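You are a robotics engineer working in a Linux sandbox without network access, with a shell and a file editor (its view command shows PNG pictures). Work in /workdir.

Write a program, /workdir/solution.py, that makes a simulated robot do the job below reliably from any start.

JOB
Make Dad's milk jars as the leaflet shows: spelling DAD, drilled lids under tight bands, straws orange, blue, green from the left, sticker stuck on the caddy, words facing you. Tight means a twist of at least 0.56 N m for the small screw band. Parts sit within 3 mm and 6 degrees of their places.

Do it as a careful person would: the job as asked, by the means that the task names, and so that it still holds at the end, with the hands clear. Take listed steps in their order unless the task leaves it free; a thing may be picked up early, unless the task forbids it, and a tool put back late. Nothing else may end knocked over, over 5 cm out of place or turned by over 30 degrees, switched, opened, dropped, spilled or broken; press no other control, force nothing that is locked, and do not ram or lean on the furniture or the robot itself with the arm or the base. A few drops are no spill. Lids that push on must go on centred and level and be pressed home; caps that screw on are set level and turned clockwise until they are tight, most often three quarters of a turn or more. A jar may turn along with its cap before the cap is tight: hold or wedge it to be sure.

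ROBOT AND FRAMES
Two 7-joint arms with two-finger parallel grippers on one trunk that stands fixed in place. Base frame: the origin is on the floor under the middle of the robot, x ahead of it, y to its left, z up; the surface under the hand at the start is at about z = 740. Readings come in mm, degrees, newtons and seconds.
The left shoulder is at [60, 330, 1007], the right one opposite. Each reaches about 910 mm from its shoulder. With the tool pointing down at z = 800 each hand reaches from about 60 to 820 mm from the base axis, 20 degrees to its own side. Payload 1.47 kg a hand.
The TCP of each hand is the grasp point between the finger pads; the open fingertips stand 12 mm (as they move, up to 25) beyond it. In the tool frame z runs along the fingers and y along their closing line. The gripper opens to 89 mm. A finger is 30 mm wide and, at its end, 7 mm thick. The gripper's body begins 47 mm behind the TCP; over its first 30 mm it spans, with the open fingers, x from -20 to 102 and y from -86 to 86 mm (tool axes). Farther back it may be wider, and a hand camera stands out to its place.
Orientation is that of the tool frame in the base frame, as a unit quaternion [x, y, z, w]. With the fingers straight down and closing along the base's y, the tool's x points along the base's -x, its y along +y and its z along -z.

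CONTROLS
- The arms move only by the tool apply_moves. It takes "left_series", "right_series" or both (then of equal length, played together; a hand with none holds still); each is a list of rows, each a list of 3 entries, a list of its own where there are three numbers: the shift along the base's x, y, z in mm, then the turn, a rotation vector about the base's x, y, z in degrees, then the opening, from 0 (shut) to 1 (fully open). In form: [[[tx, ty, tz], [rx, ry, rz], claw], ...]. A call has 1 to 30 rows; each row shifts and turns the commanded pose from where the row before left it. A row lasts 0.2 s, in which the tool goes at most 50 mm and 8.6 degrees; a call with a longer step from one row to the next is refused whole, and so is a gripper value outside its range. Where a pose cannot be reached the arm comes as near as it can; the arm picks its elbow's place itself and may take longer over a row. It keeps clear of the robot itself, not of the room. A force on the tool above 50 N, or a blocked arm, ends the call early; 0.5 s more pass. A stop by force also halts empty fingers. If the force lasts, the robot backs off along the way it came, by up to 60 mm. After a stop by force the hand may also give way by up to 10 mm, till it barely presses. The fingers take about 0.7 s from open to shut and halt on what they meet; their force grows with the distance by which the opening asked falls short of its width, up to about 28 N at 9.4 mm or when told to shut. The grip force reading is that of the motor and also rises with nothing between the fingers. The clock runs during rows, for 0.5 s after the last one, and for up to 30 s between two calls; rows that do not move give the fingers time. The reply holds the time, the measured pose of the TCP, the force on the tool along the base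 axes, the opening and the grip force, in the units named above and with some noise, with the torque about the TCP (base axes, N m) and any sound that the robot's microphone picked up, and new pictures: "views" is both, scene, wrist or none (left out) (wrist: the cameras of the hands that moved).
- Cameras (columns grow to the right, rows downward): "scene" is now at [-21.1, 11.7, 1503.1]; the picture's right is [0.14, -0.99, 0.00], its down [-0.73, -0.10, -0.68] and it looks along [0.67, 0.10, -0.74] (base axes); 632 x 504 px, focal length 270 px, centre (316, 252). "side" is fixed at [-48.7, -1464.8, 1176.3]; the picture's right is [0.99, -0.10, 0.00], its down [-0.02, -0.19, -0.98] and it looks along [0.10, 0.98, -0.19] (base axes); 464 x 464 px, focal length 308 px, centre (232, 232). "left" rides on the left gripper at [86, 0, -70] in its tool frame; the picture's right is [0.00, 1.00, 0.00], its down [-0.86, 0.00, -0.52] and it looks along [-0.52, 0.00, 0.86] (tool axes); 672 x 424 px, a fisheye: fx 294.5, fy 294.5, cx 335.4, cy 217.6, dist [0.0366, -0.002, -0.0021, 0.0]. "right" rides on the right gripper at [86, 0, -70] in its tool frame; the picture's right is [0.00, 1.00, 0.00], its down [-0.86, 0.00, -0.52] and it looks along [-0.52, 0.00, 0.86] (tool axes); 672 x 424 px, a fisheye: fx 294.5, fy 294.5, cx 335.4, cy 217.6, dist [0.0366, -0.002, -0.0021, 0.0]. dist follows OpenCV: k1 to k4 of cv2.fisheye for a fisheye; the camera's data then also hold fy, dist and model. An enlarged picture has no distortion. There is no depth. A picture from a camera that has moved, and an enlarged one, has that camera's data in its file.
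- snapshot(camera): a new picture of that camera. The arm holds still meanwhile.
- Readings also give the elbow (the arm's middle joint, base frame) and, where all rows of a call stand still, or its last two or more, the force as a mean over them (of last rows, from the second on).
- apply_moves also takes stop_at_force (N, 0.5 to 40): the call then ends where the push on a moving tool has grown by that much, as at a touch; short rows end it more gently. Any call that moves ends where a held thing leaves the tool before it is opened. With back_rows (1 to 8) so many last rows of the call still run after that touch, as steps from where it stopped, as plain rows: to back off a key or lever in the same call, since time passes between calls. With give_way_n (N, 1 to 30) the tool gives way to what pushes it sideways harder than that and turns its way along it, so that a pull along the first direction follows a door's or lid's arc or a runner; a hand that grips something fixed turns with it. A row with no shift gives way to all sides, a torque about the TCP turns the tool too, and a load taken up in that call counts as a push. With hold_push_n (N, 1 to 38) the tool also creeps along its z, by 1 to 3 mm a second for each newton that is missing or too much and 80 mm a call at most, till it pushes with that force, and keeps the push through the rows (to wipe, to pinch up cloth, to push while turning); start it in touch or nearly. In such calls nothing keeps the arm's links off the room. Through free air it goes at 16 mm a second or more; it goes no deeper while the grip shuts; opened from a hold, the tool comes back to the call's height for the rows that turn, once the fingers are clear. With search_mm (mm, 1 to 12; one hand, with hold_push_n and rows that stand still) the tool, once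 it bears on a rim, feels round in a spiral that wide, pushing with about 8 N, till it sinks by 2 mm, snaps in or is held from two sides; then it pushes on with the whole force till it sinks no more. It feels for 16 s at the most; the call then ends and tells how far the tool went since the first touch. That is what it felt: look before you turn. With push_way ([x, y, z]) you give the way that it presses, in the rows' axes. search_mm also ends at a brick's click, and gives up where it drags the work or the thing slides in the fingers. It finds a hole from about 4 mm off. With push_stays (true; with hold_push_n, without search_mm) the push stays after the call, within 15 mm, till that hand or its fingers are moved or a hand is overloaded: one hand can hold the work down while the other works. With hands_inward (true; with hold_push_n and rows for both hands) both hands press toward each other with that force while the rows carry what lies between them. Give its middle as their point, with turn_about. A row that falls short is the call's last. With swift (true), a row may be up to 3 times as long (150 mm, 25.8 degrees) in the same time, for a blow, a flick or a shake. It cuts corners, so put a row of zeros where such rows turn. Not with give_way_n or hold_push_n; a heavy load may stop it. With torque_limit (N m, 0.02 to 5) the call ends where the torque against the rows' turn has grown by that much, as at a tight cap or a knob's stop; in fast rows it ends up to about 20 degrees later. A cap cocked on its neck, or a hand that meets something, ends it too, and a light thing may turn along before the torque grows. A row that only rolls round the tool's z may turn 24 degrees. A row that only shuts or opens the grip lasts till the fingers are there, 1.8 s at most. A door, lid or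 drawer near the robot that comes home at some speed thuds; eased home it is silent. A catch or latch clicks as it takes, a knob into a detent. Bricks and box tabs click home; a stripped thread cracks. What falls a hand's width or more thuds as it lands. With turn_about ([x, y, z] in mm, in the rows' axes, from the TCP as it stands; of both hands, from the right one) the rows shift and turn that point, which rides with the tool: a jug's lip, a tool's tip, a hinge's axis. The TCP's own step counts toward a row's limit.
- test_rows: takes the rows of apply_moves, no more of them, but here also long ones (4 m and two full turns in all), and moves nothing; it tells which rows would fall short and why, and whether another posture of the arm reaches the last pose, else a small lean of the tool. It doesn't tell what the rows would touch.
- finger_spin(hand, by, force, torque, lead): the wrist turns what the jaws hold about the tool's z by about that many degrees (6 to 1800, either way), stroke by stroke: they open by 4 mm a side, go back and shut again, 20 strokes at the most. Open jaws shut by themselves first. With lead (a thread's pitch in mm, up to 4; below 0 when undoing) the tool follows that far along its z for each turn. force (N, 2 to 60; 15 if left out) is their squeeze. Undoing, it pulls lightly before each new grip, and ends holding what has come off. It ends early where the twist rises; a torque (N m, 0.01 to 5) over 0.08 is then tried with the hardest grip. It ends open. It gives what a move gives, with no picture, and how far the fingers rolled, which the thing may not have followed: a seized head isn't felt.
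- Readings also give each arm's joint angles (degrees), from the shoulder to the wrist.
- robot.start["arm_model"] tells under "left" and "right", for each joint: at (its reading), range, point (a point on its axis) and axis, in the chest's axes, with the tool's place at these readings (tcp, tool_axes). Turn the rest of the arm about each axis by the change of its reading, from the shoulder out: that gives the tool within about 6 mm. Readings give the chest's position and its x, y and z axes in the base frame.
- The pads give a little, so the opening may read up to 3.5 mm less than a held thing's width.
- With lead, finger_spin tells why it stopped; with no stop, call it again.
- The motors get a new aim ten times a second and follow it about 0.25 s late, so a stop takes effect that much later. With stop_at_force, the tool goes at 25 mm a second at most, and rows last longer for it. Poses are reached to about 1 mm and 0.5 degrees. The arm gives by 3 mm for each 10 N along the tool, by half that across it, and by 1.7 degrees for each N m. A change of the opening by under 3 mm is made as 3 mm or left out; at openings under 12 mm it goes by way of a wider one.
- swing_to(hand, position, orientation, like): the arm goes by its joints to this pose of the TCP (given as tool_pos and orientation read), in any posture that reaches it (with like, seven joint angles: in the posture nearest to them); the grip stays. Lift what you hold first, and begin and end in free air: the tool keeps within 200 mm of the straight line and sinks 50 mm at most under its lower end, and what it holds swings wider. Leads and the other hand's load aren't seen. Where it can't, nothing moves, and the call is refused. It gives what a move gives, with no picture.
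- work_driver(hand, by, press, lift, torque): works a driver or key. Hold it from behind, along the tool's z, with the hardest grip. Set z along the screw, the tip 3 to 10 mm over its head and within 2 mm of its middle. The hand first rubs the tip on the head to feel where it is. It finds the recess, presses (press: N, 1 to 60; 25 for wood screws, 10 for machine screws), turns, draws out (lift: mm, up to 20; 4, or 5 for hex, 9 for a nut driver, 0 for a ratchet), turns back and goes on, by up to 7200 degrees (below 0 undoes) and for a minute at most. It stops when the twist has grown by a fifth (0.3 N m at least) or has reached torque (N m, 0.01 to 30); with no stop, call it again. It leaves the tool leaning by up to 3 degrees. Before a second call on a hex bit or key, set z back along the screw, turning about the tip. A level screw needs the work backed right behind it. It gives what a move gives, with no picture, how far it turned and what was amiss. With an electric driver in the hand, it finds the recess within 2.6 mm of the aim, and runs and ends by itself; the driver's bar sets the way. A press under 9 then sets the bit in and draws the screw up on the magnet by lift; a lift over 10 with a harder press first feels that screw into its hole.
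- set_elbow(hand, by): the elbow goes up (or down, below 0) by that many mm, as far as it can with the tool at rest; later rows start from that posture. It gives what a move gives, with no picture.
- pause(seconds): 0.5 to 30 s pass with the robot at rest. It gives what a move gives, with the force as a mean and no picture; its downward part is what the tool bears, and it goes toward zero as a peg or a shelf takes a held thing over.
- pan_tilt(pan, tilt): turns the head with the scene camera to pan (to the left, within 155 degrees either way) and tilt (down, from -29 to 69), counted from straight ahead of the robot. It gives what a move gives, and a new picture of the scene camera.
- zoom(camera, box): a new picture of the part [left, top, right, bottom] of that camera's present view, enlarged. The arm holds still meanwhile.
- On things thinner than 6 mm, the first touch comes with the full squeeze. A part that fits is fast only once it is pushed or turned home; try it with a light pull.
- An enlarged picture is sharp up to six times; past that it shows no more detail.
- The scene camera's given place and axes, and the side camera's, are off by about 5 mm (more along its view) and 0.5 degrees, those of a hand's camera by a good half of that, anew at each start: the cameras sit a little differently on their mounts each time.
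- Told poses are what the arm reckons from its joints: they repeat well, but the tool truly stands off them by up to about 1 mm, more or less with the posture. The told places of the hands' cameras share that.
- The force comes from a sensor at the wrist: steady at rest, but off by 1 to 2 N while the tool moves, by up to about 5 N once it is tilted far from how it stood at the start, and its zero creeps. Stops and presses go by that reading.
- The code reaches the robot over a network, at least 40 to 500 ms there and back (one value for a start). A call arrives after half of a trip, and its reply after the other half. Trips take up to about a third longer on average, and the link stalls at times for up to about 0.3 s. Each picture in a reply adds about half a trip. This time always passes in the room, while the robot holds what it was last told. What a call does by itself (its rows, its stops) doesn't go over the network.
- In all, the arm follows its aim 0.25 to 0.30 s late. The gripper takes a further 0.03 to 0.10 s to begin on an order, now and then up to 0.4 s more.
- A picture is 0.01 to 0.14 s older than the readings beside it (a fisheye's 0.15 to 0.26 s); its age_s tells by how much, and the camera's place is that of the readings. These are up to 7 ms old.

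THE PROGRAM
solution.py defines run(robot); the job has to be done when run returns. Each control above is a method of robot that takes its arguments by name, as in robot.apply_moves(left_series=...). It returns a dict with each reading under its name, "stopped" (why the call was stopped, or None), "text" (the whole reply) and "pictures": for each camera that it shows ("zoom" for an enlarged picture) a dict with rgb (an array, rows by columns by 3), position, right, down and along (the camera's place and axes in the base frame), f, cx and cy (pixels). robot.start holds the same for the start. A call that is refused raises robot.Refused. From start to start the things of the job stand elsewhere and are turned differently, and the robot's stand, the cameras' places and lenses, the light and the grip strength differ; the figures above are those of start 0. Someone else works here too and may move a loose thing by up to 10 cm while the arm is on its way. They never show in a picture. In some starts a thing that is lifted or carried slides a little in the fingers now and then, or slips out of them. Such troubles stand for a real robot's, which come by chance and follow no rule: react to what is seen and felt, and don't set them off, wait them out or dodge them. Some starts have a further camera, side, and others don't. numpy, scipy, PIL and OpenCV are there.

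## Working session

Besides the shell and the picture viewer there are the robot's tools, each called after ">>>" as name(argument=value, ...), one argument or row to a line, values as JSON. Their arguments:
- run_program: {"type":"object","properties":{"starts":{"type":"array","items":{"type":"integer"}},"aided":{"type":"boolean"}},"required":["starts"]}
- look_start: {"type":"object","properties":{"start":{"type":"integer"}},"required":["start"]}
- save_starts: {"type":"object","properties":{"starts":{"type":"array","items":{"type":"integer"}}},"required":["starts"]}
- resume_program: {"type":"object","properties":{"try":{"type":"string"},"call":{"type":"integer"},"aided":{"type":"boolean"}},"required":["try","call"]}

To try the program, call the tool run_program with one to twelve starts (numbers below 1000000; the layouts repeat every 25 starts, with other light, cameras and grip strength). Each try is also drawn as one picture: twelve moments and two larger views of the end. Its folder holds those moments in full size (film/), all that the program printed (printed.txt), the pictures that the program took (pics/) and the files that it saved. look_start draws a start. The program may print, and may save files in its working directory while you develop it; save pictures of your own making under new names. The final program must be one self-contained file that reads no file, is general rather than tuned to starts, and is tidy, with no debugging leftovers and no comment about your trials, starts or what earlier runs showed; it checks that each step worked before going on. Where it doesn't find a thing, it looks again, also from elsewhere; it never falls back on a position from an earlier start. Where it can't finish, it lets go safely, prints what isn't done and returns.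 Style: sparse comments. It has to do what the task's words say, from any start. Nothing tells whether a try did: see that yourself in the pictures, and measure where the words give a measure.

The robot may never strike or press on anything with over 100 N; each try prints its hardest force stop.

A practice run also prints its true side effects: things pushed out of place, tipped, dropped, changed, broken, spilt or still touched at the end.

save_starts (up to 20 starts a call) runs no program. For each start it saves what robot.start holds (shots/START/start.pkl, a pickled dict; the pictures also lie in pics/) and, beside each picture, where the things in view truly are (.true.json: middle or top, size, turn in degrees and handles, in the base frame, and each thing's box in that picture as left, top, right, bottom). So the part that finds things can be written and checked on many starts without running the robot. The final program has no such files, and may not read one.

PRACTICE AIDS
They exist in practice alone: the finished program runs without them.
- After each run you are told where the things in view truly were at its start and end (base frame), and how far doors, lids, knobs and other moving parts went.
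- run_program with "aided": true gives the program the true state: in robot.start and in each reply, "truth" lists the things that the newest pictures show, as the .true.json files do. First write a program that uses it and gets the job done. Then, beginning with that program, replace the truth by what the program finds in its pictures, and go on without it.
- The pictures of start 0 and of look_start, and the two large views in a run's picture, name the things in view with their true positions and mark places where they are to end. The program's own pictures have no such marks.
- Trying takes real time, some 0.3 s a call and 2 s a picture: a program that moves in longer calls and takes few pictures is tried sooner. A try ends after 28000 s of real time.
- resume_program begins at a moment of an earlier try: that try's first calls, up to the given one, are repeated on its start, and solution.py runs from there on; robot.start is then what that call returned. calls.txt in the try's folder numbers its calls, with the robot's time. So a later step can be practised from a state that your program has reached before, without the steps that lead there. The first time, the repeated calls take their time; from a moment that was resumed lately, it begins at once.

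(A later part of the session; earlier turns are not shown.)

```bash
cd /workdir && sed -n 338,402p src/30_job.py && cat src/80_log.py && cat rs.py
```

```text
        pos, rot = self.confirm(right, STICKER, pos, rot)

        slanted = leaning(azimuth(ahead) - 65, 35, 0)
        on_tray = at(pos + 6 * ahead + 71 * aside, TRAY + 8.6) - tip_length(0) * slanted[:, 2]
        left.swing(np.array([450.0, pos[1] + 330, 950.0]), down(-65))
        left.move(on_tray + 80 * UP, slanted, gap=0)
        left.settle(on_tray + 10 * UP, slanted, 1.5)
        if not left.touch(on_tray[2] - 10, 4, 3) or left.pos[2] > on_tray[2] + 4:
            raise Trouble("the left hand missed the tray")
        left.press(18, 0.35, push_stays=True)

        pos, rot = self.confirm(right, STICKER, pos, rot)
        ahead, aside = rot[:, 1], -rot[:, 0]
        sideways = leaning(azimuth(ahead) + ASLANT, 68, -90)
        pinch = at(pos - 8.7 * ahead + 4.5 * aside, 787.5) - tip_length(0) * sideways[:, 2]
        right.settle(pinch - 20 * ahead, sideways)
        if right.move(pinch, step=4, stop_at_force=5) and np.linalg.norm(right.pos - pinch) > 3:
            right.move(pinch - 30 * ahead)
            raise Trouble("the fingers met the sticker's block")
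        right.rest()
        right.kept = right.rot.T @ (pos - right.pos), right.rot.T @ rot
        right.grip(0)
        right.shift(14 * UP, rows=7)
        right.shift(26 * UP, rows=5)
        left.let_up()
        left.rise(860)
        left.move([450.0, max(200.0, left.pos[1]), 950.0], down(-30))

    def lay_sticker(self):
        """The far edge goes down first, a little short; the left fingers keep the sticker from following the right ones."""
        left, right = self.left, self.right
        if self.tries:
            self.visit_caddy(left)
            left.park()
        if right.kept is None:
            self.peel_sticker()
        offset, frame = right.kept
        sideways = leaning(yaw(self.caddy_rot) + ASLANT, 68, -90)
        right.move(self.on_caddy(DECK, 0, 830) - sideways @ offset, sideways, step=25)
        right.move(self.on_caddy(DECK, 0, 795) - sideways @ offset, step=25)
        left.move(self.on_caddy(0, 0, 900), down(yaw(self.caddy_rot)), gap=FULL_GAP)
        self.confirm_caddy(left)
        for clearance in (4, 4, 1.5, 1.5, 1.5):
            right.rest()
            pos, rot = self.see(left, STICKER, [right.pos + right.rot @ offset], 10, right.rot @ frame, 4, SURE)
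            offset, frame = right.rot.T @ (pos - right.pos), right.rot.T @ rot
            turn = turning(rot[:, 0], -self.caddy_rot[:, 1])
            far_edge, goal = pos + 18 * rot[:, 1], self.on_caddy(DECK + 18.6, 0, CADDY_TOP + 0.5)
            if apart(far_edge, goal) < 0.6 and angle_between(rot[:, 0], -self.caddy_rot[:, 1]) < 0.7 and clearance < 2:
                break
            right.settle(goal + clearance * UP + turn @ (right.pos - far_edge), turn @ right.rot, 0.4)
        right.settle(at(right.pos, right.pos[2] + goal[2] - (right.pos + right.rot @ (offset + 18 * frame[:, 1]))[2]),
                     right.rot, 0.4)

        near_edge = right.pos + right.rot @ (offset - 17.7 * frame[:, 1])
        near_edge += self.caddy_rot[:, 1] * (self.caddy_rot[:, 1] @ (right.pos - near_edge))
        behind = leaning(yaw(self.caddy_rot) + 180 + ASLANT, 32, 180)
        stop = near_edge + (9 - tip_length(39)) * behind[:, 2] - 15 * behind[:, 0]
        left.move(stop - 50 * behind[:, 2] - 4 * behind[:, 0], behind, gap=39)
        left.settle(stop - 22 * behind[:, 2] - 4 * behind[:, 0], behind)
        left.move(stop - 4 * behind[:, 0], step=4, stop_at_force=3)
        left.move(stop + 1.5 * behind[:, 0], step=0.5, stop_at_force=1)
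        left.shift(-1.2 * behind[:, 0], rows=3)

        right.opening, right.kept = 6, None


# ================= DEV ONLY
import json, time, os, sys, pickle, base64
np.set_printoptions(precision=2, suppress=True, linewidth=200)
class Dev:
    n = 0; peeks = 0; tag = ''; truth = []; t0 = time.time(); step = ''; job = None; h = 'left'
def say(*a):
    with open('say.txt', 'a') as f: print('#%d %ds' % (Dev.n, time.time() - Dev.t0), *a, file=f)
def where():
    f = sys._getframe(2); out = []
    while f:
        if f.f_code.co_qualname.startswith(('Job.', 'Held')) and f.f_code.co_name not in ('attempt', 'find'): out.append(f.f_code.co_name)
        f = f.f_back
    return '.'.join(out[::-1])
_call = Link.call
def _logged(self, control, **k):
    Dev.n += 1
    try: r = _call(self, control, **k)
    except Trouble as t: say('REFUSED', t); Dev.n -= 1; raise
    s = self.state; h = Dev.h = Dev.h if control == 'pause' else 'left' if 'left_series' in k or 'left' in (k.get('hand'), k.get('camera')) else 'right'
    if r.get('stopped') or 'stop_at_force' in k or 'hold_push_n' in k or control == 'finger_spin':
        say('  ', where(), h, s[h + '_tool_pos'], 'F', s[h + '_contact_force'], 'T', s[h + '_torque'], 'gap', s[h + '_finger_gap'], (r.get('stopped') or '')[:70])
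    with open('moves.txt', 'a') as f:
        rows = k.get(h + '_series')
        what = ('n%d d%s r%s g%.1f' % (len(rows), np.sum([x[0] for x in rows], 0), np.sum([x[1] for x in rows], 0), rows[-1][2] * FULL_GAP)) if rows else ''
        opts = {a: b for a, b in k.items() if not a.endswith('_series') and a not in ('like', 'orientation', 'box', 'push_way')}
        print('#%d %.1f' % (Dev.n, s['time']), where(), control, h[0], what, opts or '', *(() if r.get('pictures') else ('->', s[h + '_tool_pos'], 'F', s[h + '_contact_force'], 'T', s[h + '_torque'], 'g', s[h + '_finger_gap'], 'j', np.round(s[h + '_joint angles']).astype(int), (r.get('stopped') or '')[:90])), file=f)
    if any(where().endswith(t) for t in PEEK) and not r.get('pictures'):
        Dev.n += 1; Dev.peeks += 0
        q = self.robot.zoom(camera='scene', box=Dev.job.head.whole.box(at(Dev.job.caddy_pos, 800), 150))
        with open('log.jsonl', 'a') as f: f.write(json.dumps(dict(n=Dev.n, tag='peek', step=Dev.step, cam='scene', name='zoom', truth=q.get('truth', []), time=s['time'], lens={}, state={k: v for k, v in s.items() if k.startswith(('left', 'right'))})) + '\n')
        with open('moves.txt', 'a') as f: print('      PEEK', [(t['name'][-7:], ts(t)) for t in q.get('truth', []) if apart(t['centre'], Dev.job.caddy_pos) < 130], file=f)
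    if control == 'finger_spin' or 'search_mm' in k: say(r['text'].split('\n')[-3:])
    for l in r.get('text', '').split('\n'):
        if any(w in l for w in ('sound', 'heard', 'thud', 'click', 'crack')): say('SOUND', l)
    if r.get('pictures'):
        Dev.truth = r.get('truth', [])
        with open('log.jsonl', 'a') as f:
            f.write(json.dumps(dict(n=Dev.n, tag=where(), step=Dev.step, cam=k.get('camera', 'scene'), name=list(r['pictures'])[0], truth=Dev.truth, time=s['time'],
                lens={a.name: a.lens_error.tolist() for a in (Dev.job.left, Dev.job.right)} if Dev.job else {},
                state={k: v for k, v in s.items() if k.startswith(('left', 'right'))})) + '\n')
    return r
Link.call = _logged
def T(name, near, r=60):
    return sorted([t for t in Dev.truth if name in t['name'] and apart(t['centre'], near) < r], key=lambda t: np.linalg.norm(np.subtract(t['centre'], near)))
def ts(t): return 'true %s yaw %d tilt %d z %s' % (t['centre'][:2], t['yaw'], t['tilt'], t['foot_top_z'])
_spot = Kind.spot
def _spot2(self, view, guesses, rot, reach, *a, **k):
    s, p, R = _spot(self, view, guesses, rot, reach, *a, **k)
    t = T({'jar': 'mason', 'lid': 'drilled', 'lid under its band': 'drilled'}.get(self.name, self.name), p)
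    say(where(), self.name, '%.2f' % s, p, 'yaw %.1f tilt %.1f' % (yaw(R), angle_between(R[:, 2], UP)), ts(t[0]) if t else '')
    return s, p, R
Kind.spot = _spot2
def _wrap(name):
    f = globals()[name]
    def g(*a, **k):
        r = f(*a, **k); say(where(), name, *[('%.2f' % x if isinstance(x, float) else 'yaw %.1f' % yaw(x) if np.ndim(x) == 2 else x) for x in r]); return r
    globals()[name] = g
for _n in ('read_label', 'search_straw', 'straw_axis', 'find_fingers'): _wrap(_n)
_hls = {c: c.look for c in (HeldJar, HeldRing)}
def _hl2(self):
    a = self.offset.copy(); _hls[type(self)](self); t = T({'jar': 'mason', 'lid': 'drilled'}.get(self.kind.name, self.kind.name), self.pos)
    say(where(), 'held', self.kind.name, self.offset, 'slide', self.offset - a, 'tilt %.1f' % angle_between(self.frame[:, 2], -UP), 'pos', self.pos, ts(t[0]) if t else '')
HeldJar.look = HeldRing.look = _hl2
_sv = Job.survey
def _sv2(self, kind, arm=None):
    h = _sv(self, kind, arm); say('survey', kind.name, ' '.join('%.2f(%d,%d)' % (s, p[0], p[1]) for s, p, _ in h[:6])); return h
Job.survey = _sv2
_ti = Trouble.__init__
def _ti2(self, *a): _ti(self, *a); say('TROUBLE', where(), *a)
Trouble.__init__ = _ti2
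RESUME = None; PEEK = ()
def run(robot):
    if 'left_tool_pos' not in robot.start: robot.start = robot.pause(seconds=0.5); Dev.n += 1
    Dev.job = job = Job(robot); steps = list(job.steps()); K = {k.name: k for k in (CADDY, STICKER, JAR, LID, BAND)}
    if RESUME:
        st = min(json.loads(RESUME), key=lambda s: abs(s['time'] - robot.start['time'])); steps = steps[[n for n, _ in steps].index(st['step']):]; Dev.n += st['n']
        for a in (job.left, job.right): a.lens_error = np.array(st[a.name][0]); a.opening = st[a.name][1]
        job.caddy_pos, job.caddy_rot = map(np.array, st['caddy']); job.filled = st['filled']; job.turned = st.get('turned', 0); job.steadied = st['steadied']
        job.leads = {K[k]: [(s, np.array(p), np.array(r)) for s, p, r in v] for k, v in st['leads'].items()}
    while steps and steps[0][0] != globals().get('UNTIL'):
        Dev.step = steps[0][0]; say('=====', Dev.step, 'time', job.link.state['time'])
        with open('state.jsonl', 'a') as f:
            f.write(json.dumps(dict(step=Dev.step, n=Dev.n - Dev.peeks, t=job.link.state['time'], caddy=[job.caddy_pos.tolist(), job.caddy_rot.tolist()], filled=job.filled, turned=job.turned, steadied=job.steadied,
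                leads={k.name: [(s, p.tolist(), r.tolist()) for s, p, r in v] for k, v in job.leads.items()},
                **{a.name: (a.lens_error.tolist(), a.opening) for a in (job.left, job.right)})) + '\n')
        if not job.attempt(*steps[0]): break
        steps.pop(0)
    say('END', job.faults, [n for n, _ in steps])
#!/usr/bin/env python3
# rs.py RUN:step[,RUN:step] [extra lines] -> dev build that resumes at these steps
import sys,json,subprocess,os
os.chdir('/workdir');R=[]
for spec in sys.argv[1].split(','):
    run,step=spec.split(':')
    st=[s for s in map(json.loads,open('runs/%s/state.jsonl'%run)) if s['step']==step][0]
    calls=[l.split() for l in open('runs/%s/calls.txt'%run)]
    st['time']=float([c for c in calls if c[0]==str(st['n'])][0][1]);R.append(st);print(run,step,'call',st['n'],'time',st['time'],st.get('t'))
subprocess.run(['./mk.sh','dev',"RESUME=r'''%s'''"%json.dumps(R)]+sys.argv[2:])
```

```bash
cd /workdir && cat src/20_see.py src/25_things.py
```

```text
# ---------------------------------------------------------------- matching outlines

# What an edge looks like: any step, darker inside, brighter inside, less yellow inside, or a bright line.
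STEP, DARK, BRIGHT, PALE, LINE = range(5)


class Outline:
    """Edge points with their outward ways, the side from which each shows, and their look."""

    def __init__(self, points, along, out, side, look):
        self.points = np.array(points, float)
        self.along, self.out, self.side = (np.broadcast_to(v, self.points.shape) for v in (along, out, side))
        self.look = np.broadcast_to(look, len(self.points))

    def parts(self):
        return self.points, self.along, self.out, self.side, self.look

    def __add__(self, other):
        return Outline(*map(np.concatenate, zip(self.parts(), other.parts())))

    def placed(self, pos, rot=np.eye(3)):
        return Outline(self.points @ rot.T + pos, self.along @ rot.T, self.out @ rot.T, self.side @ rot.T, self.look)

    def seen_from(self, origin):
        shows = np.sum(self.side * (origin - self.points), axis=1) > 0
        return Outline(*(part[shows] for part in self.parts()))


def path(corners, spacing, look, side=UP):
    """An outline along corners that run anticlockwise as seen from its side."""
    corners = np.array(corners, float)
    corners = np.pad(corners, ((0, 0), (0, 3 - corners.shape[1])))
    legs = np.diff(corners, axis=0)
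    length = np.r_[0, np.cumsum(np.linalg.norm(legs, axis=1))]
    count = max(1, round(length[-1] / spacing))
    marks = (np.arange(count) + 0.5) * length[-1] / count
    leg = np.searchsorted(length, marks) - 1
    along = legs[leg] / np.diff(length)[leg, None]
    return Outline(corners[leg] + along * (marks - length[leg])[:, None], along, np.cross(along, side), side, look)


def circle(radius, z, look, half=None):
    """A level circle; of a silhouette only the "near" or the "far" half shows."""
    angle = np.linspace(0, 2 * np.pi, int(12 + 2.5 * radius), endpoint=False)
    out = np.c_[np.cos(angle), np.sin(angle), 0 * angle]
    return Outline(radius * out + z * UP, np.cross(UP, out), out, {None: UP, "near": out, "far": -out}[half], look)


def flanks(radius, low, high, toward, look):
    """The two sides of an upright cylinder, seen from a level offset."""
    bearing = azimuth(toward)
    spread = np.degrees(np.arccos(min(1.0, radius / np.hypot(*toward[:2]))))
    heights = np.outer(np.linspace(low, high, 20), UP)
    left, right = (Outline(radius * way(a) + heights, UP, way(a), way(bearing), look)
                   for a in (bearing - spread, bearing + spread))
    return left + right


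def ranked(hits):
    return sorted(hits, key=lambda hit: -hit[0])


def best(hits):
    return ranked(hits)[0]


def contrast(inside, on, outside, look):
    step = outside - inside
    if look == STEP:
        return np.sqrt(np.mean(step ** 2, axis=-1)) + np.abs(step[..., 0] - step[..., 2])
    if look in (DARK, BRIGHT):
        return step.mean(axis=-1) * (0.5 if look == DARK else -0.5)
    if look == PALE:
        return 2 * (step[..., 0] - step[..., 2])
    return 0.5 * (on - np.maximum(inside, outside)).mean(axis=-1)


def saturated(strength):
    strength = np.maximum(np.nan_to_num(strength), 0)
    return strength / (strength + 0.06)


def across(outline, spot):
    """Where the outline's points lie under a projection, and the outward ways there."""
    points = spot(outline.points)
    normal = (spot(outline.points + 0.1 * outline.along) - points) @ [[0, 1], [-1, 0]]
    normal *= np.sign(np.sum(normal * (spot(outline.points + 0.1 * outline.out) - points), axis=1))[:, None]
    return points, normal / (np.linalg.norm(normal, axis=1, keepdims=True) + 1e-12)


def search(outline, view, pos, rot, reach, cell, turns=(0,), count=1, spacing=0):
    """Slides and turns an outline in its own plane; gives the best (score, pos, rot)."""
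    cell = max(cell, view.pixel_size(pos))
    eye = rot.T @ (view.origin - pos)

    def spot(points):
        return (eye + (points - eye) * eye[2] / (eye[2] - points[:, 2:]))[:, :2] / cell

    shapes = [outline.placed(0, rz(turn)).seen_from(eye) for turn in turns]
    spots = [across(shape, spot) for shape in shapes]
    steps = int(np.ceil(np.asarray(reach) / cell))
    half = steps + int(max(np.abs(points).max() for points, _ in spots)) + 3
    grid = np.arange(-half, half + 0.6, 0.5) * cell - cell / 4
    plane = pos + grid[None, :, None] * rot[:, 0] + grid[:, None, None] * rot[:, 1]
    flat = cv2.resize(view.sample(view.project(plane)), None, fx=0.5, fy=0.5, interpolation=cv2.INTER_AREA)

    def moved(by):
        return cv2.warpAffine(flat, np.c_[np.eye(2), -by], flat.shape[1::-1], borderValue=(np.nan,) * 3)

    @functools.lru_cache(None)
    def evidence(look, sector):
        normal, tangent = 1.5 * way(22.5 * sector)[:2], 1.5 * way(22.5 * sector + 90)[:2]
        strength = contrast(moved(-normal), flat, moved(normal), look)
        clutter = contrast(moved(-tangent), flat, moved(tangent), look)
        return saturated(strength - np.abs(clutter))

    scores = np.zeros((len(turns), 2 * steps + 1, 2 * steps + 1), np.float32)
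    for score, shape, (points, normal) in zip(scores, shapes, spots):
        sectors = np.round(np.degrees(np.arctan2(normal[:, 1], normal[:, 0])) / 22.5).astype(int) % 16
        for (x, y), look, sector in zip(np.round(points).astype(int) + half, shape.look, sectors):
            score += evidence(look, sector)[y - steps:y + steps + 1, x - steps:x + steps + 1] / len(points)
    found = []
    for _ in range(count):
        turn, y, x = np.unravel_index(scores.argmax(), scores.shape)
        found.append((float(scores.max()), pos + rot[:, :2] @ [x - steps, y - steps] * cell, rot @ rz(turns[turn])))
        near = int(spacing / cell)
        scores[:, max(0, y - near):y + near, max(0, x - near):x + near] = 0
    return found


def edges(outline, view, width):
    """For each point, how many pixels outward its edge lies, and how clear it is."""
    points, normal = across(outline, view.project)
    offsets = np.linspace(-2.5 * width, 2.5 * width, 31)
    pixels = points[:, None] + offsets[:, None] * normal[:, None]
    strength = np.zeros(pixels.shape[:2])
    for look in set(outline.look):
        these = outline.look == look
        span = max(1.5, width / 2, 0.8 / view.pixel_size(outline.points[0]) if look == LINE else 0)
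        step = span * normal[these, None]
        strength[these] = contrast(*(view.sample(pixels[these] + k * step) for k in (-1, 0, 1)), look)
    shown = np.isfinite(strength).all(axis=1)
    strength = np.maximum(np.nan_to_num(strength), 0)
    weight = strength ** 3 * np.exp(-0.5 * (offsets / width) ** 2) + 1e-12
    offset = weight @ offsets / weight.sum(axis=1)
    peak = saturated(strength[:, 11:20].max(axis=1) - 0.5 * np.median(strength, axis=1))
    return points, normal, offset, shown * peak * np.exp(-0.5 * (offset / width) ** 2)


def fit(outline, views, pos, rot, slack, blur=1.0):
    """Draws an outline onto the edges in the views; slack is its freedom in its own axes (mm, degrees)."""
    def posed(change):
        change = change * slack
        return pos + rot @ change[:3], rot @ Rotation.from_rotvec(change[3:], degrees=True).as_matrix()

    change, clear = np.zeros(6), []
    for share in np.repeat([1.0, 0.6, 0.35, 0.2], 4) if blur else [0.0]:
        normal_matrix, pull, clear = np.eye(6), -change, []
        for view in views:
            now, now_rot = posed(change)
            shape = outline.seen_from(now_rot.T @ (view.origin - now))
            width = max(1.6, share * blur / view.pixel_size(now))
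            points, normal, offset, weight = edges(shape.placed(now, now_rot), view, width)
            nudged = [shape.placed(*posed(change + 1e-3 * axis)).points for axis in np.eye(6)]
            slope = np.sum((view.project(nudged) - points) * normal, axis=2) / 1e-3
            normal_matrix += (slope * weight ** 2) @ slope.T / 4
            pull += (slope * weight ** 2) @ offset / 4
            clear.append(weight.mean())
        change += np.linalg.solve(normal_matrix, pull)
    return (float(np.mean(clear)), *posed(change))


# ---------------------------------------------------------------- the things

class Kind:
    """A sort of thing: its outline from afar, its outline for a first close search, and its parts for the fit."""

    def __init__(self, name, radius, heights, rough, flat, parts, turns=(0,), tile=480):
        self.name, self.radius, self.heights, self.turns, self.tile = name, radius, heights, turns, tile
        self.rough, self.flat, self.parts = rough, flat, parts
        self.outline = functools.reduce(Outline.__add__, parts)
        self.cell = max(0.6, radius / 45)

    def fit(self, view, pos, rot, slack, blur=1.0):
        """Like fit; the score is that of the part that shows worst."""
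        _, pos, rot = fit(self.outline, [view], pos, rot, slack, blur)
        return min(fit(part, [view], pos, rot, 0, 0)[0] for part in self.parts), pos, rot

    def spot(self, view, guesses, rot, reach, tilt=0, depth=2):
        """The best (score, pos, rot) within reach of the guesses."""
        turns = (0,) if len(self.turns) == 1 else np.arange(-8, 9, 2)
        hits = [hit for guess in guesses for hit in search(self.flat, view, guess, rot, reach, self.cell, turns, 3, 8)]
        slack = (3, 3, depth, tilt, tilt, 3 * (len(turns) > 1))
        return best(self.fit(view, pos, rot, slack, 2 * self.cell) for _, pos, rot in ranked(hits)[:4])

    def scan(self, view, middle):
        """Likely places within 240 mm of a point, seen from afar."""
        def around(centre, reach, count):
            return search(self.rough, view, centre, rz(azimuth(centre - view.origin)), reach,
                          max(1.5, self.cell), self.turns, count, 45)

        offsets = np.arange(-240, 240, self.tile) + self.tile / 2
        hits = [hit for x in offsets for y in offsets
                for hit in around(at(middle, self.heights[0]) + (x, y, 0), self.tile / 2, 5)]
        return hits if len(offsets) == 1 else [around(pos, 35, 1)[0] for _, pos, _ in ranked(hits)[:14]]


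def box(x0, y0, x1, y1, spacing):
    return path([(x0, y0), (x1, y0), (x1, y1), (x0, y1), (x0, y0)], spacing, STEP)


def bubble(half_width, half_height, look):
    angle = np.linspace(0, 2 * np.pi, 121)
    ring = np.c_[np.cos(angle), np.sin(angle)]
    return path(np.sign(ring) * np.abs(ring) ** 0.4 * (half_width, half_height), 2.5, look)


def strokes(width, *lines):
    """Both edges of white strokes on black."""
    line = functools.reduce(Outline.__add__, (path(corners, 2, DARK) for corners in lines))
    left, right = (Outline(line.points - inward * width / 2, line.along, inward, UP, DARK)
                   for inward in (line.out, -line.out))
    return left + right


def facing(angle):
    """The frame of an upright sheet whose face looks toward a heading."""
    return np.c_[way(angle + 90), UP, way(angle)]


# The caddy's origin is on its top; its x points from the deck to the pockets.
CADDY_TOP, POCKET_FLOOR, DECK, POCKET_ROW, POCKETS = 774.0, 752.0, -34.0, 26.0, (74.0, 0.0, -74.0)
CADDY_EDGES = functools.reduce(Outline.__add__, [box(-2.25, y - 28.25, 54.25, y + 28.25, 4) for y in POCKETS],
                               box(-66, -115, 66, 115, 6))
CADDY = Kind("caddy", 133, [CADDY_TOP], CADDY_EDGES, CADDY_EDGES, [CADDY_EDGES], range(0, 360, 3))

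# The sticker's x runs along its words.
STICKER_EDGE = bubble(42.3, 18, DARK)
WORDS = strokes(1.6, [(-4.2, -2), (-4.2, 9)], [(1.7, -2), (1.7, 9)], [(-12.4, 5), (-16.4, -8.5)], [(13.7, -2), (13.7, 8)],
                [(5, -2), (5, 8)], [(-31.1, -2), (-31.1, 3)], [(-26.2, -2), (-26.2, 3)], [(-20.9, -2), (-20.9, 3)])
STICKER = Kind("sticker", 46, [786.5], STICKER_EDGE, STICKER_EDGE + WORDS, [bubble(40.6, 16.75, LINE), WORDS],
               range(-132, -23, 6))

# A jar's origin is on its milk, this high over its foot; its x looks out of its label.
MILK_HEIGHT, MOUTH, LABEL_PLACE = 59.0, 36.0, np.array([26.7, 0.0, -15.0])
MILK = circle(24.4, 0, STEP) + circle(24.4, 0, PALE, "far")
GLASS = circle(22.5, MOUTH, PALE, "far")
JAR = Kind("jar", 35, [floor + MILK_HEIGHT for floor in (TRAY, TABLE, CADDY_TOP)],
           circle(24, 0, PALE, "far") + GLASS + flanks(24.5, -47, 1, -700 * way(0), PALE) + circle(24, -52, PALE, "near"),
           MILK, [MILK + GLASS], tile=120)
BORE = circle(19.15, MOUTH, DARK) + circle(19.15, MOUTH - 9.6, BRIGHT)
JAR_FROM_ABOVE = Kind("jar", 26, JAR.heights, None, BORE, [BORE])
LABELS = {"A": bubble(18.2, 17.4, DARK) + strokes(2.7, [(-8.7, -10.5), (-1.2, 8)], [(8.7, -10.5), (1.2, 8)]),
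          "D": bubble(16.3, 17.4, DARK) + strokes(2.7, [(-5.5, -9), (-5.5, 9)], [
              (-2, -10.3), (2.5, -8.2), (5.5, -4.5), (6.6, 0), (5.7, 4.7), (2.6, 8.8), (-2, 10.8)])}

# Lids and bands have their origin on their top.
LID_DEPTH, BAND_DEPTH = 3.0, 14.0
RIM = circle(22.7, 0, STEP, "far") + circle(22.7, -2.6, STEP, "near")
HOLE = circle(4.9, -1.3, STEP, "near") + circle(4.9, -2.8, STEP, "far")
LID = Kind("lid", 24, [761.0, TRAY + LID_DEPTH, TABLE + LID_DEPTH, CADDY_TOP + LID_DEPTH],
           circle(22.7, -1, PALE) + RIM + HOLE + HOLE, RIM + HOLE, [RIM, HOLE])
INNER = circle(19.4, 0, STEP)
OUTER = circle(24.9, -0.9, STEP, "far") + circle(24, 0, STEP, "near") + circle(25.6, -BAND_DEPTH, STEP, "near")
BAND = Kind("band", 26, [TRAY + BAND_DEPTH, TABLE + BAND_DEPTH, CADDY_TOP + BAND_DEPTH],
            circle(24.05, 0, PALE) + INNER, INNER + OUTER, [INNER, OUTER])
SHUT_TOP = Kind("lid under its band", 26, [], None, OUTER + HOLE + HOLE, [OUTER + INNER, HOLE.placed(-UP)])

# A straw's colour is known by how red, green and blue swing along its stripes.
STRAW_LENGTH, STRIPE = 150.0, 18.75
STRAW_COLOURS = {"orange": (0.06, 0.39, 0.92), "blue": (0.84, 0.51, 0.18), "green": (0.72, 0.33, 0.61)}


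def search_straw(view, top, length, colour, reach, cell):
    """The best (score, top) for an upright straw of this colour that shows over this length."""
    steps = np.arange(-reach, reach, cell)
    depths = np.arange(2, length, 2.5)
    hits = []
    for x in steps[::2]:
        tops = top + np.c_[np.full_like(steps, x), steps, 0 * steps]
        tones = view.sample(view.project(tops[:, None] - depths[:, None] * UP))
        swing = np.exp(2j * np.pi * depths / STRIPE) @ (tones - tones.mean(axis=1, keepdims=True)) / len(depths)
        matched = np.abs(swing @ STRAW_COLOURS[colour])
        scores = np.nan_to_num(matched - 3 * np.sqrt(np.abs(np.sum(np.abs(swing) ** 2, axis=1) - matched ** 2)))
        hits.append((float(scores.max()), tops[scores.argmax()]))
    return best(hits)


def straw_axis(views, point, low, high):
    """From two views of a straw's sides between two heights over a point: a score, its place there, its direction."""
    scores, normals = [], []
    for view in views:
        frame = facing(azimuth(view.origin - point))
        middle = point + UP * (low + high) / 2
        sides = flanks(3.5, (low - high) / 2, (high - low) / 2, view.origin - point, STEP).placed(0, frame.T)
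        _, pos, frame = search(sides, view, middle, frame, 12, 0.5, np.arange(-12, 12.1, 1))[0]
        score, pos, frame = fit(sides, [view], pos, frame, (2, 0, 0, 0, 0, 2))
        scores.append(score)
        normals.append(unit(np.cross(pos - view.origin, frame[:, 1])))
    axis = unit(np.cross(*normals))
    place = np.linalg.solve([*normals, UP], [*(n @ view.origin for n, view in zip(normals, views)), point[2]])
    return min(scores), place, axis * np.sign(axis[2])


def read_label(view, milk):
    """The best (score, letter, frame of the jar) for the label of the jar that stands here."""
    hits = []
    for letter, label in LABELS.items():
        tries = [search(label, view, milk + rz(angle) @ LABEL_PLACE, facing(angle), 6, 0.6)[0]
                 for angle in azimuth(view.origin - milk) + np.arange(-57, 58, 3)]
        for _, pos, frame in ranked(tries)[:4]:
            score, _, frame = fit(label, [view], pos, frame, (2, 2, 2, 0, 3, 0))
            hits.append((score, letter, frame @ facing(0).T))
    return best(hits)


def fingers(gap):
    """The fingers' silhouette for their own camera, about the middle of the tips."""
    def edge(start, end, out):
        return Outline(np.linspace(start, end, 14), np.subtract(end, start) / 10, out, (1, 0, -1), DARK)

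    halves = []
    for s in (1, -1):
        y = s * gap / 2
        halves.append(edge((14.3, y + 3 * s, -0.65), (14.3, y + 6.3 * s, -0.65), UP)
                      + edge((15, y + 7.4 * s, -3), (15, y + 7.4 * s, -12), (0, s, 0))
                      + edge((7.5, y + 14.1 * s, -19), (7.5, y + 14.1 * s, -30), (0, s, 0))
                      + edge((10, y, -1.4), (-10, y, -1.4), (0, -s, 0))
                      + edge((-14.5, y, -5), (-14.5, y, -30), (0, -s, 0)))
    return halves[0] + halves[1]


def find_fingers(view, pos, rot, gap):
    """How far from their told place the fingers seem to be, with a score."""
    tips = pos + tip_length(gap) * rot[:, 2]
    ray = unit(tips - view.origin)
    frame = np.c_[rot[:, 1], np.cross(ray, rot[:, 1]), ray]
    shape = fingers(gap).placed(0, frame.T @ rot)
    _, found, _ = best(search(shape, view, tips + depth * ray, frame, 12, 0.4)[0] for depth in range(-9, 10, 2))
    score, found, _ = fit(shape, [view], found, frame, (5, 5, 5, 0, 0, 0))
    return score, found - tips
```

```bash
cd /workdir && python3 dev/sum.py 047 | cut -c1-220
```

```text
119 C(427,-6,-90) |jar1 822 |jar2 822 |jar3 !!drop <the jar is not in the hand> <the jar is not in the hand> <no jar with a label that is wanted> slide[0.0,0.0,-4.5] slide[0.0,0.0,-3.0] 833 816 |lid1 !!drop <the lid is n
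123 C(428,-5,-91) |jar1 !!drop <the jar has slipped> 839 841 822 |jar2 slide[0.0,0.0,5.1] 828 |jar3 822 |lid1 868 |lid2 !!drop <the lid is not in the hand> <the lid is not where it was> <the lid is not where it was> 868 
124 C(428,-3,-90) |jar1 slide[0.0,0.0,2.1] 825 |jar2 822 |jar3 !!drop <the jar is not in the hand> <the jar has slipped> <no jar with a label that is wanted> <no jar with a label that is wanted> <no jar with a label that
128 C(428,-3,-90) |jar1 slide[0.0,0.0,4.0] 844 838 827 |jar2 C(429,-2,-90) 823 |jar3 !!drop <the jar is not in the hand> <the jar has slipped> C(428,-2,-90) <no jar with a label that is wanted> <no jar was found> <no jar
131 !!raise <injected> C(428,-5,-90) <the sticker is not where it was> <the sticker is not where it was> <the sticker is not where it was> <the sticker is not where it was> #183 569s END [] ['laying the sticker', 'pressi
135 C(428,-6,-90) |jar1 slide[0.0,0.0,6.3] !!drop <the jar has slipped> <no jar with a label that is wanted> <the jar catches on something> C(428,-9,-89) 823 |jar2 822 |jar3 <no jar was found> <no jar was found> <no jar 
136 C(427,-5,-90) |jar1 823 |jar2 !!drop <the jar has slipped> C(427,-6,-90) 822 |jar3 <the jar has slipped> 823 |lid1 !!drop 873 <the lid is not in the hand> 868 |lid2 <the lid is not where it was> 868 |lid3 867 |band1 
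141 C(428,-5,-90) |jar1 !!drop <the jar has slipped> 823 |jar2 822 |jar3 822 |lid1 870 |lid2 !!drop <the lid is not in the hand> <the lid is not where it was> <the lid is not where it was> 868 |lid3 870 |band1 !!drop <th
145 C(429,-4,-90) |jar1 822 |jar2 !!drop <the jar has slipped> slide[0.0,0.0,-2.0] 821 |jar3 822 |lid1 !!drop 873 <the lid is not in the hand> 867 |lid2 <the lid is not where it was> 867 |lid3 868 |band1 866 spin492 |ban
67 C(428,-6,-90) |jar1 823 |jar2 822 |jar3 !!drop <the jar is not in the hand> <the jar has slipped> <no jar with a label that is wanted> <no jar with a label that is wanted> <no jar with a label that is wanted> <no jar 
68 !!raise <injected> C(429,-5,-90) <the sticker is not where it was> <the sticker is not where it was> <the sticker is not where it was> <the sticker is not where it was> #189 600s END [] ['laying the sticker', 'pressin
72 C(427,-4,-90) |jar1 822 |jar2 822 |jar3 !!drop <the jar is not in the hand> <the jar has slipped> <no jar with a label that is wanted> <no jar with a label that is wanted> <no jar with a label that is wanted> <no jar 
```

```bash
cd /workdir && grep -n "INJECT" runs/047_start123/say.txt; awk '/===== band 1/{f=1} f' runs/047_start123/say.txt | head -70 | cut -c1-230
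```

```text
49:#161 521s INJECT drop ('jar 1', 'place_jar.carry') [381.3, -79.2, 852.3]
129:#394 1129s INJECT drop ('lid 2', 'place_lid.fetch') [651.5, -381.7, 797.6]
168:#532 1479s INJECT drop ('band 1', 'place_band.seat.bring') [454.2, 70.3, 882.3]
#489 1319s ===== band 1 time 799.4
#493 1327s survey caddy 0.72(427,-11) 0.54(427,-85) 0.50(427,62) 0.49(781,278) 0.49(542,-250) 0.49(886,-228)
#498 1336s place_band.steady_caddy.visit_caddy.measure_caddy.see caddy 0.61 [428.06  -4.98 775.39] yaw -0.3 tilt 0.0 true [428.0, -5.0] yaw -91 tilt 0 z [740.0, 774.0]
#501 1339s place_band.steady_caddy.visit_caddy.measure_caddy.see caddy 0.53 [428.39  -5.34 777.72] yaw -0.3 tilt 0.0 true [428.0, -5.0] yaw -91 tilt 0 z [740.0, 774.0]
#506 1355s    place_band.steady_caddy left [379.1, 116.4, 794.1] F [0.6, 0.6, -0.4] T [-0.16, 0.04, -0.05] gap 0.0 stopped in row 8 (left hand): the force on the tool changed by as much
#507 1363s    place_band.steady_caddy left [378.9, 116.6, 793.9] F [-0.2, 1.8, 25.9] T [-0.29, 0.04, -0.02] gap 0.0 
#510 1368s survey band 0.84(742,-202) 0.83(742,-294) 0.82(743,-386) 0.63(400,-29) 0.52(447,70) 0.51(454,-7)
#514 1389s place_band.fetch.examine.see band 0.68 [ 738.33 -290.43  758.49] yaw 0.0 tilt 0.0 true [739.0, -289.0] yaw -90 tilt 0 z [746.0, 760.0]
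#517 1399s place_band.fetch.examine.look_down.see band 0.79 [ 738.33 -289.66  758.18] yaw 0.0 tilt 0.0 true [739.0, -289.0] yaw -90 tilt 0 z [746.0, 760.0]
#520 1416s    place_band.fetch.take right [738.4, -289.8, 771.7] F [0.2, -0.7, 0.2] T [0.1, 0.06, 0.0] gap 65.5 
#524 1432s place_band.fetch.take.__init__ band 0.77 [ 737.82 -289.01  759.31] yaw 0.0 tilt 0.0 true [739.0, -289.0] yaw -90 tilt 0 z [746.0, 760.0]
#531 1472s place_band.look_down.see lid 0.87 [453.92  69.57 848.17] yaw 0.0 tilt 0.0 true [455.0, 70.0] yaw -90 tilt 0 z [846.0, 849.0]
#532 1479s INJECT drop ('band 1', 'place_band.seat.bring') [454.2, 70.3, 882.3]
#535 1495s TROUBLE place_band.seat.look.feel the band is not in the hand
#544 1528s survey caddy 0.74(427,-11) 0.55(427,-85) 0.53(427,62) 0.50(886,-228) 0.50(781,278) 0.49(858,330)
#549 1540s place_band.steady_caddy.visit_caddy.measure_caddy.see caddy 0.61 [428.07  -5.02 775.73] yaw -0.2 tilt 0.0 true [428.0, -5.0] yaw -91 tilt 0 z [740.0, 774.0]
#552 1544s place_band.steady_caddy.visit_caddy.measure_caddy.see caddy 0.54 [428.35  -5.37 777.43] yaw -0.4 tilt 0.0 true [428.0, -5.0] yaw -91 tilt 0 z [740.0, 774.0]
#557 1561s    place_band.steady_caddy left [379.1, 116.1, 794.0] F [0.8, 0.6, -0.6] T [-0.16, 0.06, -0.08] gap 0.0 stopped in row 8 (left hand): the force on the tool changed by as much
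#558 1569s    place_band.steady_caddy left [378.9, 116.3, 793.8] F [1.0, 1.7, 25.0] T [-0.29, 0.05, -0.12] gap 0.0 
#562 1591s place_band.fetch.examine.see band 0.74 [453.39  69.69 854.28] yaw 0.0 tilt 0.0 true [454.0, 70.0] yaw -90 tilt 0 z [841.0, 855.0]
#565 1601s place_band.fetch.examine.look_down.see band 0.80 [453.9   69.67 853.4 ] yaw 0.0 tilt 0.0 true [454.0, 70.0] yaw -90 tilt 0 z [841.0, 855.0]
#568 1619s    place_band.fetch.take right [453.4, 69.6, 866.7] F [0.2, -0.8, 0.2] T [0.12, 0.06, 0.0] gap 64.8 
#572 1634s place_band.fetch.take.__init__ band 0.66 [452.44  70.39 854.5 ] yaw 0.0 tilt 0.0 true [454.0, 70.0] yaw -90 tilt 0 z [841.0, 855.0]
#579 1757s place_band.look_down.see lid 0.16 [446.05  45.59 848.02] yaw 0.0 tilt 0.0 true [454.0, 6.0] yaw -93 tilt 5 z [849.0, 857.0]
#579 1757s TROUBLE place_band.look_down.see the lid is not where it was
#583 1886s    let_go.set_down right [392.9, -205.6, 785.7] F [0.2, -0.7, 0.2] T [0.1, 0.06, 0.0] gap 51.2 
#584 1891s    let_go.set_down right [393.3, -205.7, 784.6] F [0.2, -0.9, 0.1] T [0.13, 0.07, -0.01] gap 51.2 stopped in row 2 (right hand): the force on the tool changed by as muc
#594 1934s survey caddy 0.60(430,-11) 0.50(539,-323) 0.50(781,278) 0.49(886,-228) 0.49(858,330) 0.49(607,-322)
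#599 1948s place_band.steady_caddy.visit_caddy.measure_caddy.see caddy 0.59 [428.45  -5.1  775.89] yaw -0.1 tilt 0.0 true [428.0, -5.0] yaw -91 tilt 0 z [740.0, 774.0]
#602 1953s place_band.steady_caddy.visit_caddy.measure_caddy.see caddy 0.54 [428.4   -5.15 776.9 ] yaw -0.2 tilt 0.0 true [428.0, -5.0] yaw -91 tilt 0 z [740.0, 774.0]
#609 1975s    place_band.steady_caddy left [379.6, 115.4, 794.1] F [0.3, 0.8, -0.7] T [-0.16, 0.04, -0.04] gap 0.0 stopped in row 8 (left hand): the force on the tool changed by as much
#610 1982s    place_band.steady_caddy left [379.3, 115.6, 793.8] F [0.4, 1.7, 28.3] T [-0.33, 0.04, -0.05] gap 0.0 
#614 2004s place_band.fetch.examine.see band 0.40 [444.21  79.05 854.42] yaw 0.0 tilt 0.0 
#614 2004s TROUBLE place_band.fetch.examine.see the band is not where it was
#617 2019s place_band.fetch.examine.see band 0.62 [ 398.95 -181.2   755.24] yaw 0.0 tilt 0.0 true [399.0, -179.0] yaw -106 tilt 5 z [740.0, 758.0]
#620 2032s place_band.fetch.examine.look_down.see band 0.73 [ 399.78 -181.27  754.97] yaw 0.0 tilt 0.0 true [399.0, -179.0] yaw -106 tilt 5 z [740.0, 758.0]
#625 2060s    place_band.fetch.take right [399.3, -181.1, 766.2] F [0.4, -0.8, 0.1] T [0.12, 0.09, -0.01] gap 64.8 
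#629 2076s place_band.fetch.take.__init__ band 0.40 [ 392.91 -174.87  752.53] yaw 0.0 tilt 0.0 true [399.0, -181.0] yaw -105 tilt 5 z [740.0, 758.0]
#629 2076s TROUBLE place_band.fetch.take.__init__ the band is not between the fingers
#630 2081s    let_go.set_down right [399.7, -181.3, 765.4] F [0.1, -0.5, 0.0] T [0.09, 0.04, -0.02] gap 51.2 stopped in row 3 (right hand): the force on the tool changed by as muc
#640 2124s survey caddy 0.59(430,-11) 0.50(539,-323) 0.49(781,278) 0.49(886,-228) 0.49(607,-322) 0.49(483,-14)
#645 2137s place_band.steady_caddy.visit_caddy.measure_caddy.see caddy 0.60 [428.09  -5.25 775.65] yaw -0.1 tilt 0.0 true [428.0, -5.0] yaw -91 tilt 0 z [740.0, 774.0]
#648 2142s place_band.steady_caddy.visit_caddy.measure_caddy.see caddy 0.54 [428.24  -5.25 776.36] yaw -0.2 tilt 0.0 true [428.0, -5.0] yaw -91 tilt 0 z [740.0, 774.0]
#653 2162s    place_band.steady_caddy left [379.3, 115.3, 794.1] F [0.6, 1.0, -0.6] T [-0.16, 0.05, -0.06] gap 0.0 stopped in row 8 (left hand): the force on the tool changed by as much
#654 2169s    place_band.steady_caddy left [379.0, 115.5, 793.8] F [0.4, 2.2, 28.4] T [-0.33, 0.05, -0.06] gap 0.0 
#658 2197s place_band.fetch.examine.see band 0.49 [445.    52.2  861.41] yaw 0.0 tilt 0.0 
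#658 2197s TROUBLE place_band.fetch.examine.see the band is not where it was
#662 2221s survey band 0.84(742,-202) 0.81(742,-388) 0.73(398,-186) 0.65(378,-237) 0.51(404,10) 0.47(458,-96)
#666 2240s place_band.fetch.examine.see band 0.71 [ 399.79 -180.37  754.87] yaw 0.0 tilt 0.0 true [399.0, -181.0] yaw -105 tilt 5 z [740.0, 758.0]
#669 2249s place_band.fetch.examine.look_down.see band 0.69 [ 400.02 -179.97  755.33] yaw 0.0 tilt 0.0 true [399.0, -181.0] yaw -105 tilt 5 z [740.0, 758.0]
#676 2272s    place_band.fetch.take right [400.1, -179.5, 766.0] F [0.5, -0.6, 0.6] T [0.09, 0.1, -0.01] gap 64.8 
#680 2287s place_band.fetch.take.__init__ band 0.45 [ 400.06 -179.85  754.51] yaw 0.0 tilt 0.0 true [400.0, -181.0] yaw -104 tilt 4 z [740.0, 758.0]
#687 2334s place_band.look_down.see lid 0.32 [460.    54.53 850.54] yaw 0.0 tilt 0.0 
#687 2334s TROUBLE place_band.look_down.see the lid is not where it was
#690 2362s    let_go.set_down right [393.5, -205.3, 785.4] F [0.3, -0.5, 0.5] T [0.08, 0.07, -0.01] gap 51.2 
#691 2369s    let_go.set_down right [393.3, -205.1, 768.1] F [0.3, -0.3, 0.3] T [0.05, 0.07, -0.01] gap 51.2 stopped in row 7 (right hand): the force on the tool changed by as muc
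#701 2405s survey caddy 0.60(430,-11) 0.50(539,-323) 0.49(886,-228) 0.49(483,-11) 0.49(779,277) 0.49(865,323)
#706 2413s place_band.steady_caddy.visit_caddy.measure_caddy.see caddy 0.61 [428.32  -4.81 776.03] yaw -0.0 tilt 0.0 true [428.0, -5.0] yaw -91 tilt 0 z [740.0, 774.0]
#709 2417s place_band.steady_caddy.visit_caddy.measure_caddy.see caddy 0.55 [428.19  -5.16 777.57] yaw -0.2 tilt 0.0 true [428.0, -5.0] yaw -91 tilt 0 z [740.0, 774.0]
#714 2432s    place_band.steady_caddy left [379.3, 115.8, 794.2] F [0.4, 1.1, -0.5] T [-0.19, 0.04, -0.03] gap 0.0 stopped in row 8 (left hand): the force on the tool changed by as much
#715 2436s    place_band.steady_caddy left [379.0, 115.9, 793.9] F [0.2, 2.2, 28.2] T [-0.33, 0.02, -0.01] gap 0.0 
#719 2456s place_band.fetch.examine.see band 0.44 [435.76  71.48 858.75] yaw 0.0 tilt 0.0 
#719 2456s TROUBLE place_band.fetch.examine.see the band is not where it was
#722 2469s place_band.fetch.examine.see band 0.66 [ 394.45 -206.86  756.81] yaw 0.0 tilt 0.0 true [394.0, -205.0] yaw 122 tilt 0 z [743.0, 757.0]
#725 2477s place_band.fetch.examine.look_down.see band 0.81 [ 394.73 -206.7   756.67] yaw 0.0 tilt 0.0 true [394.0, -205.0] yaw 122 tilt 0 z [743.0, 757.0]
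#733 2502s    place_band.fetch.take right [394.7, -206.3, 766.8] F [0.2, -0.2, 0.7] T [0.03, 0.04, -0.01] gap 64.8 
#737 2514s place_band.fetch.take.__init__ band 0.69 [ 393.57 -206.49  756.44] yaw 0.0 tilt 0.0 true [394.0, -207.0] yaw 122 tilt 0 z [743.0, 757.0]
#743 2542s place_band.look_down.see lid 0.21 [458.6   82.1  847.68] yaw 0.0 tilt 0.0 
#743 2542s TROUBLE place_band.look_down.see the lid is not where it was
#746 2569s    let_go.set_down right [394.1, -205.7, 786.4] F [0.4, -0.5, 0.4] T [0.07, 0.07, -0.01] gap 50.8 
```

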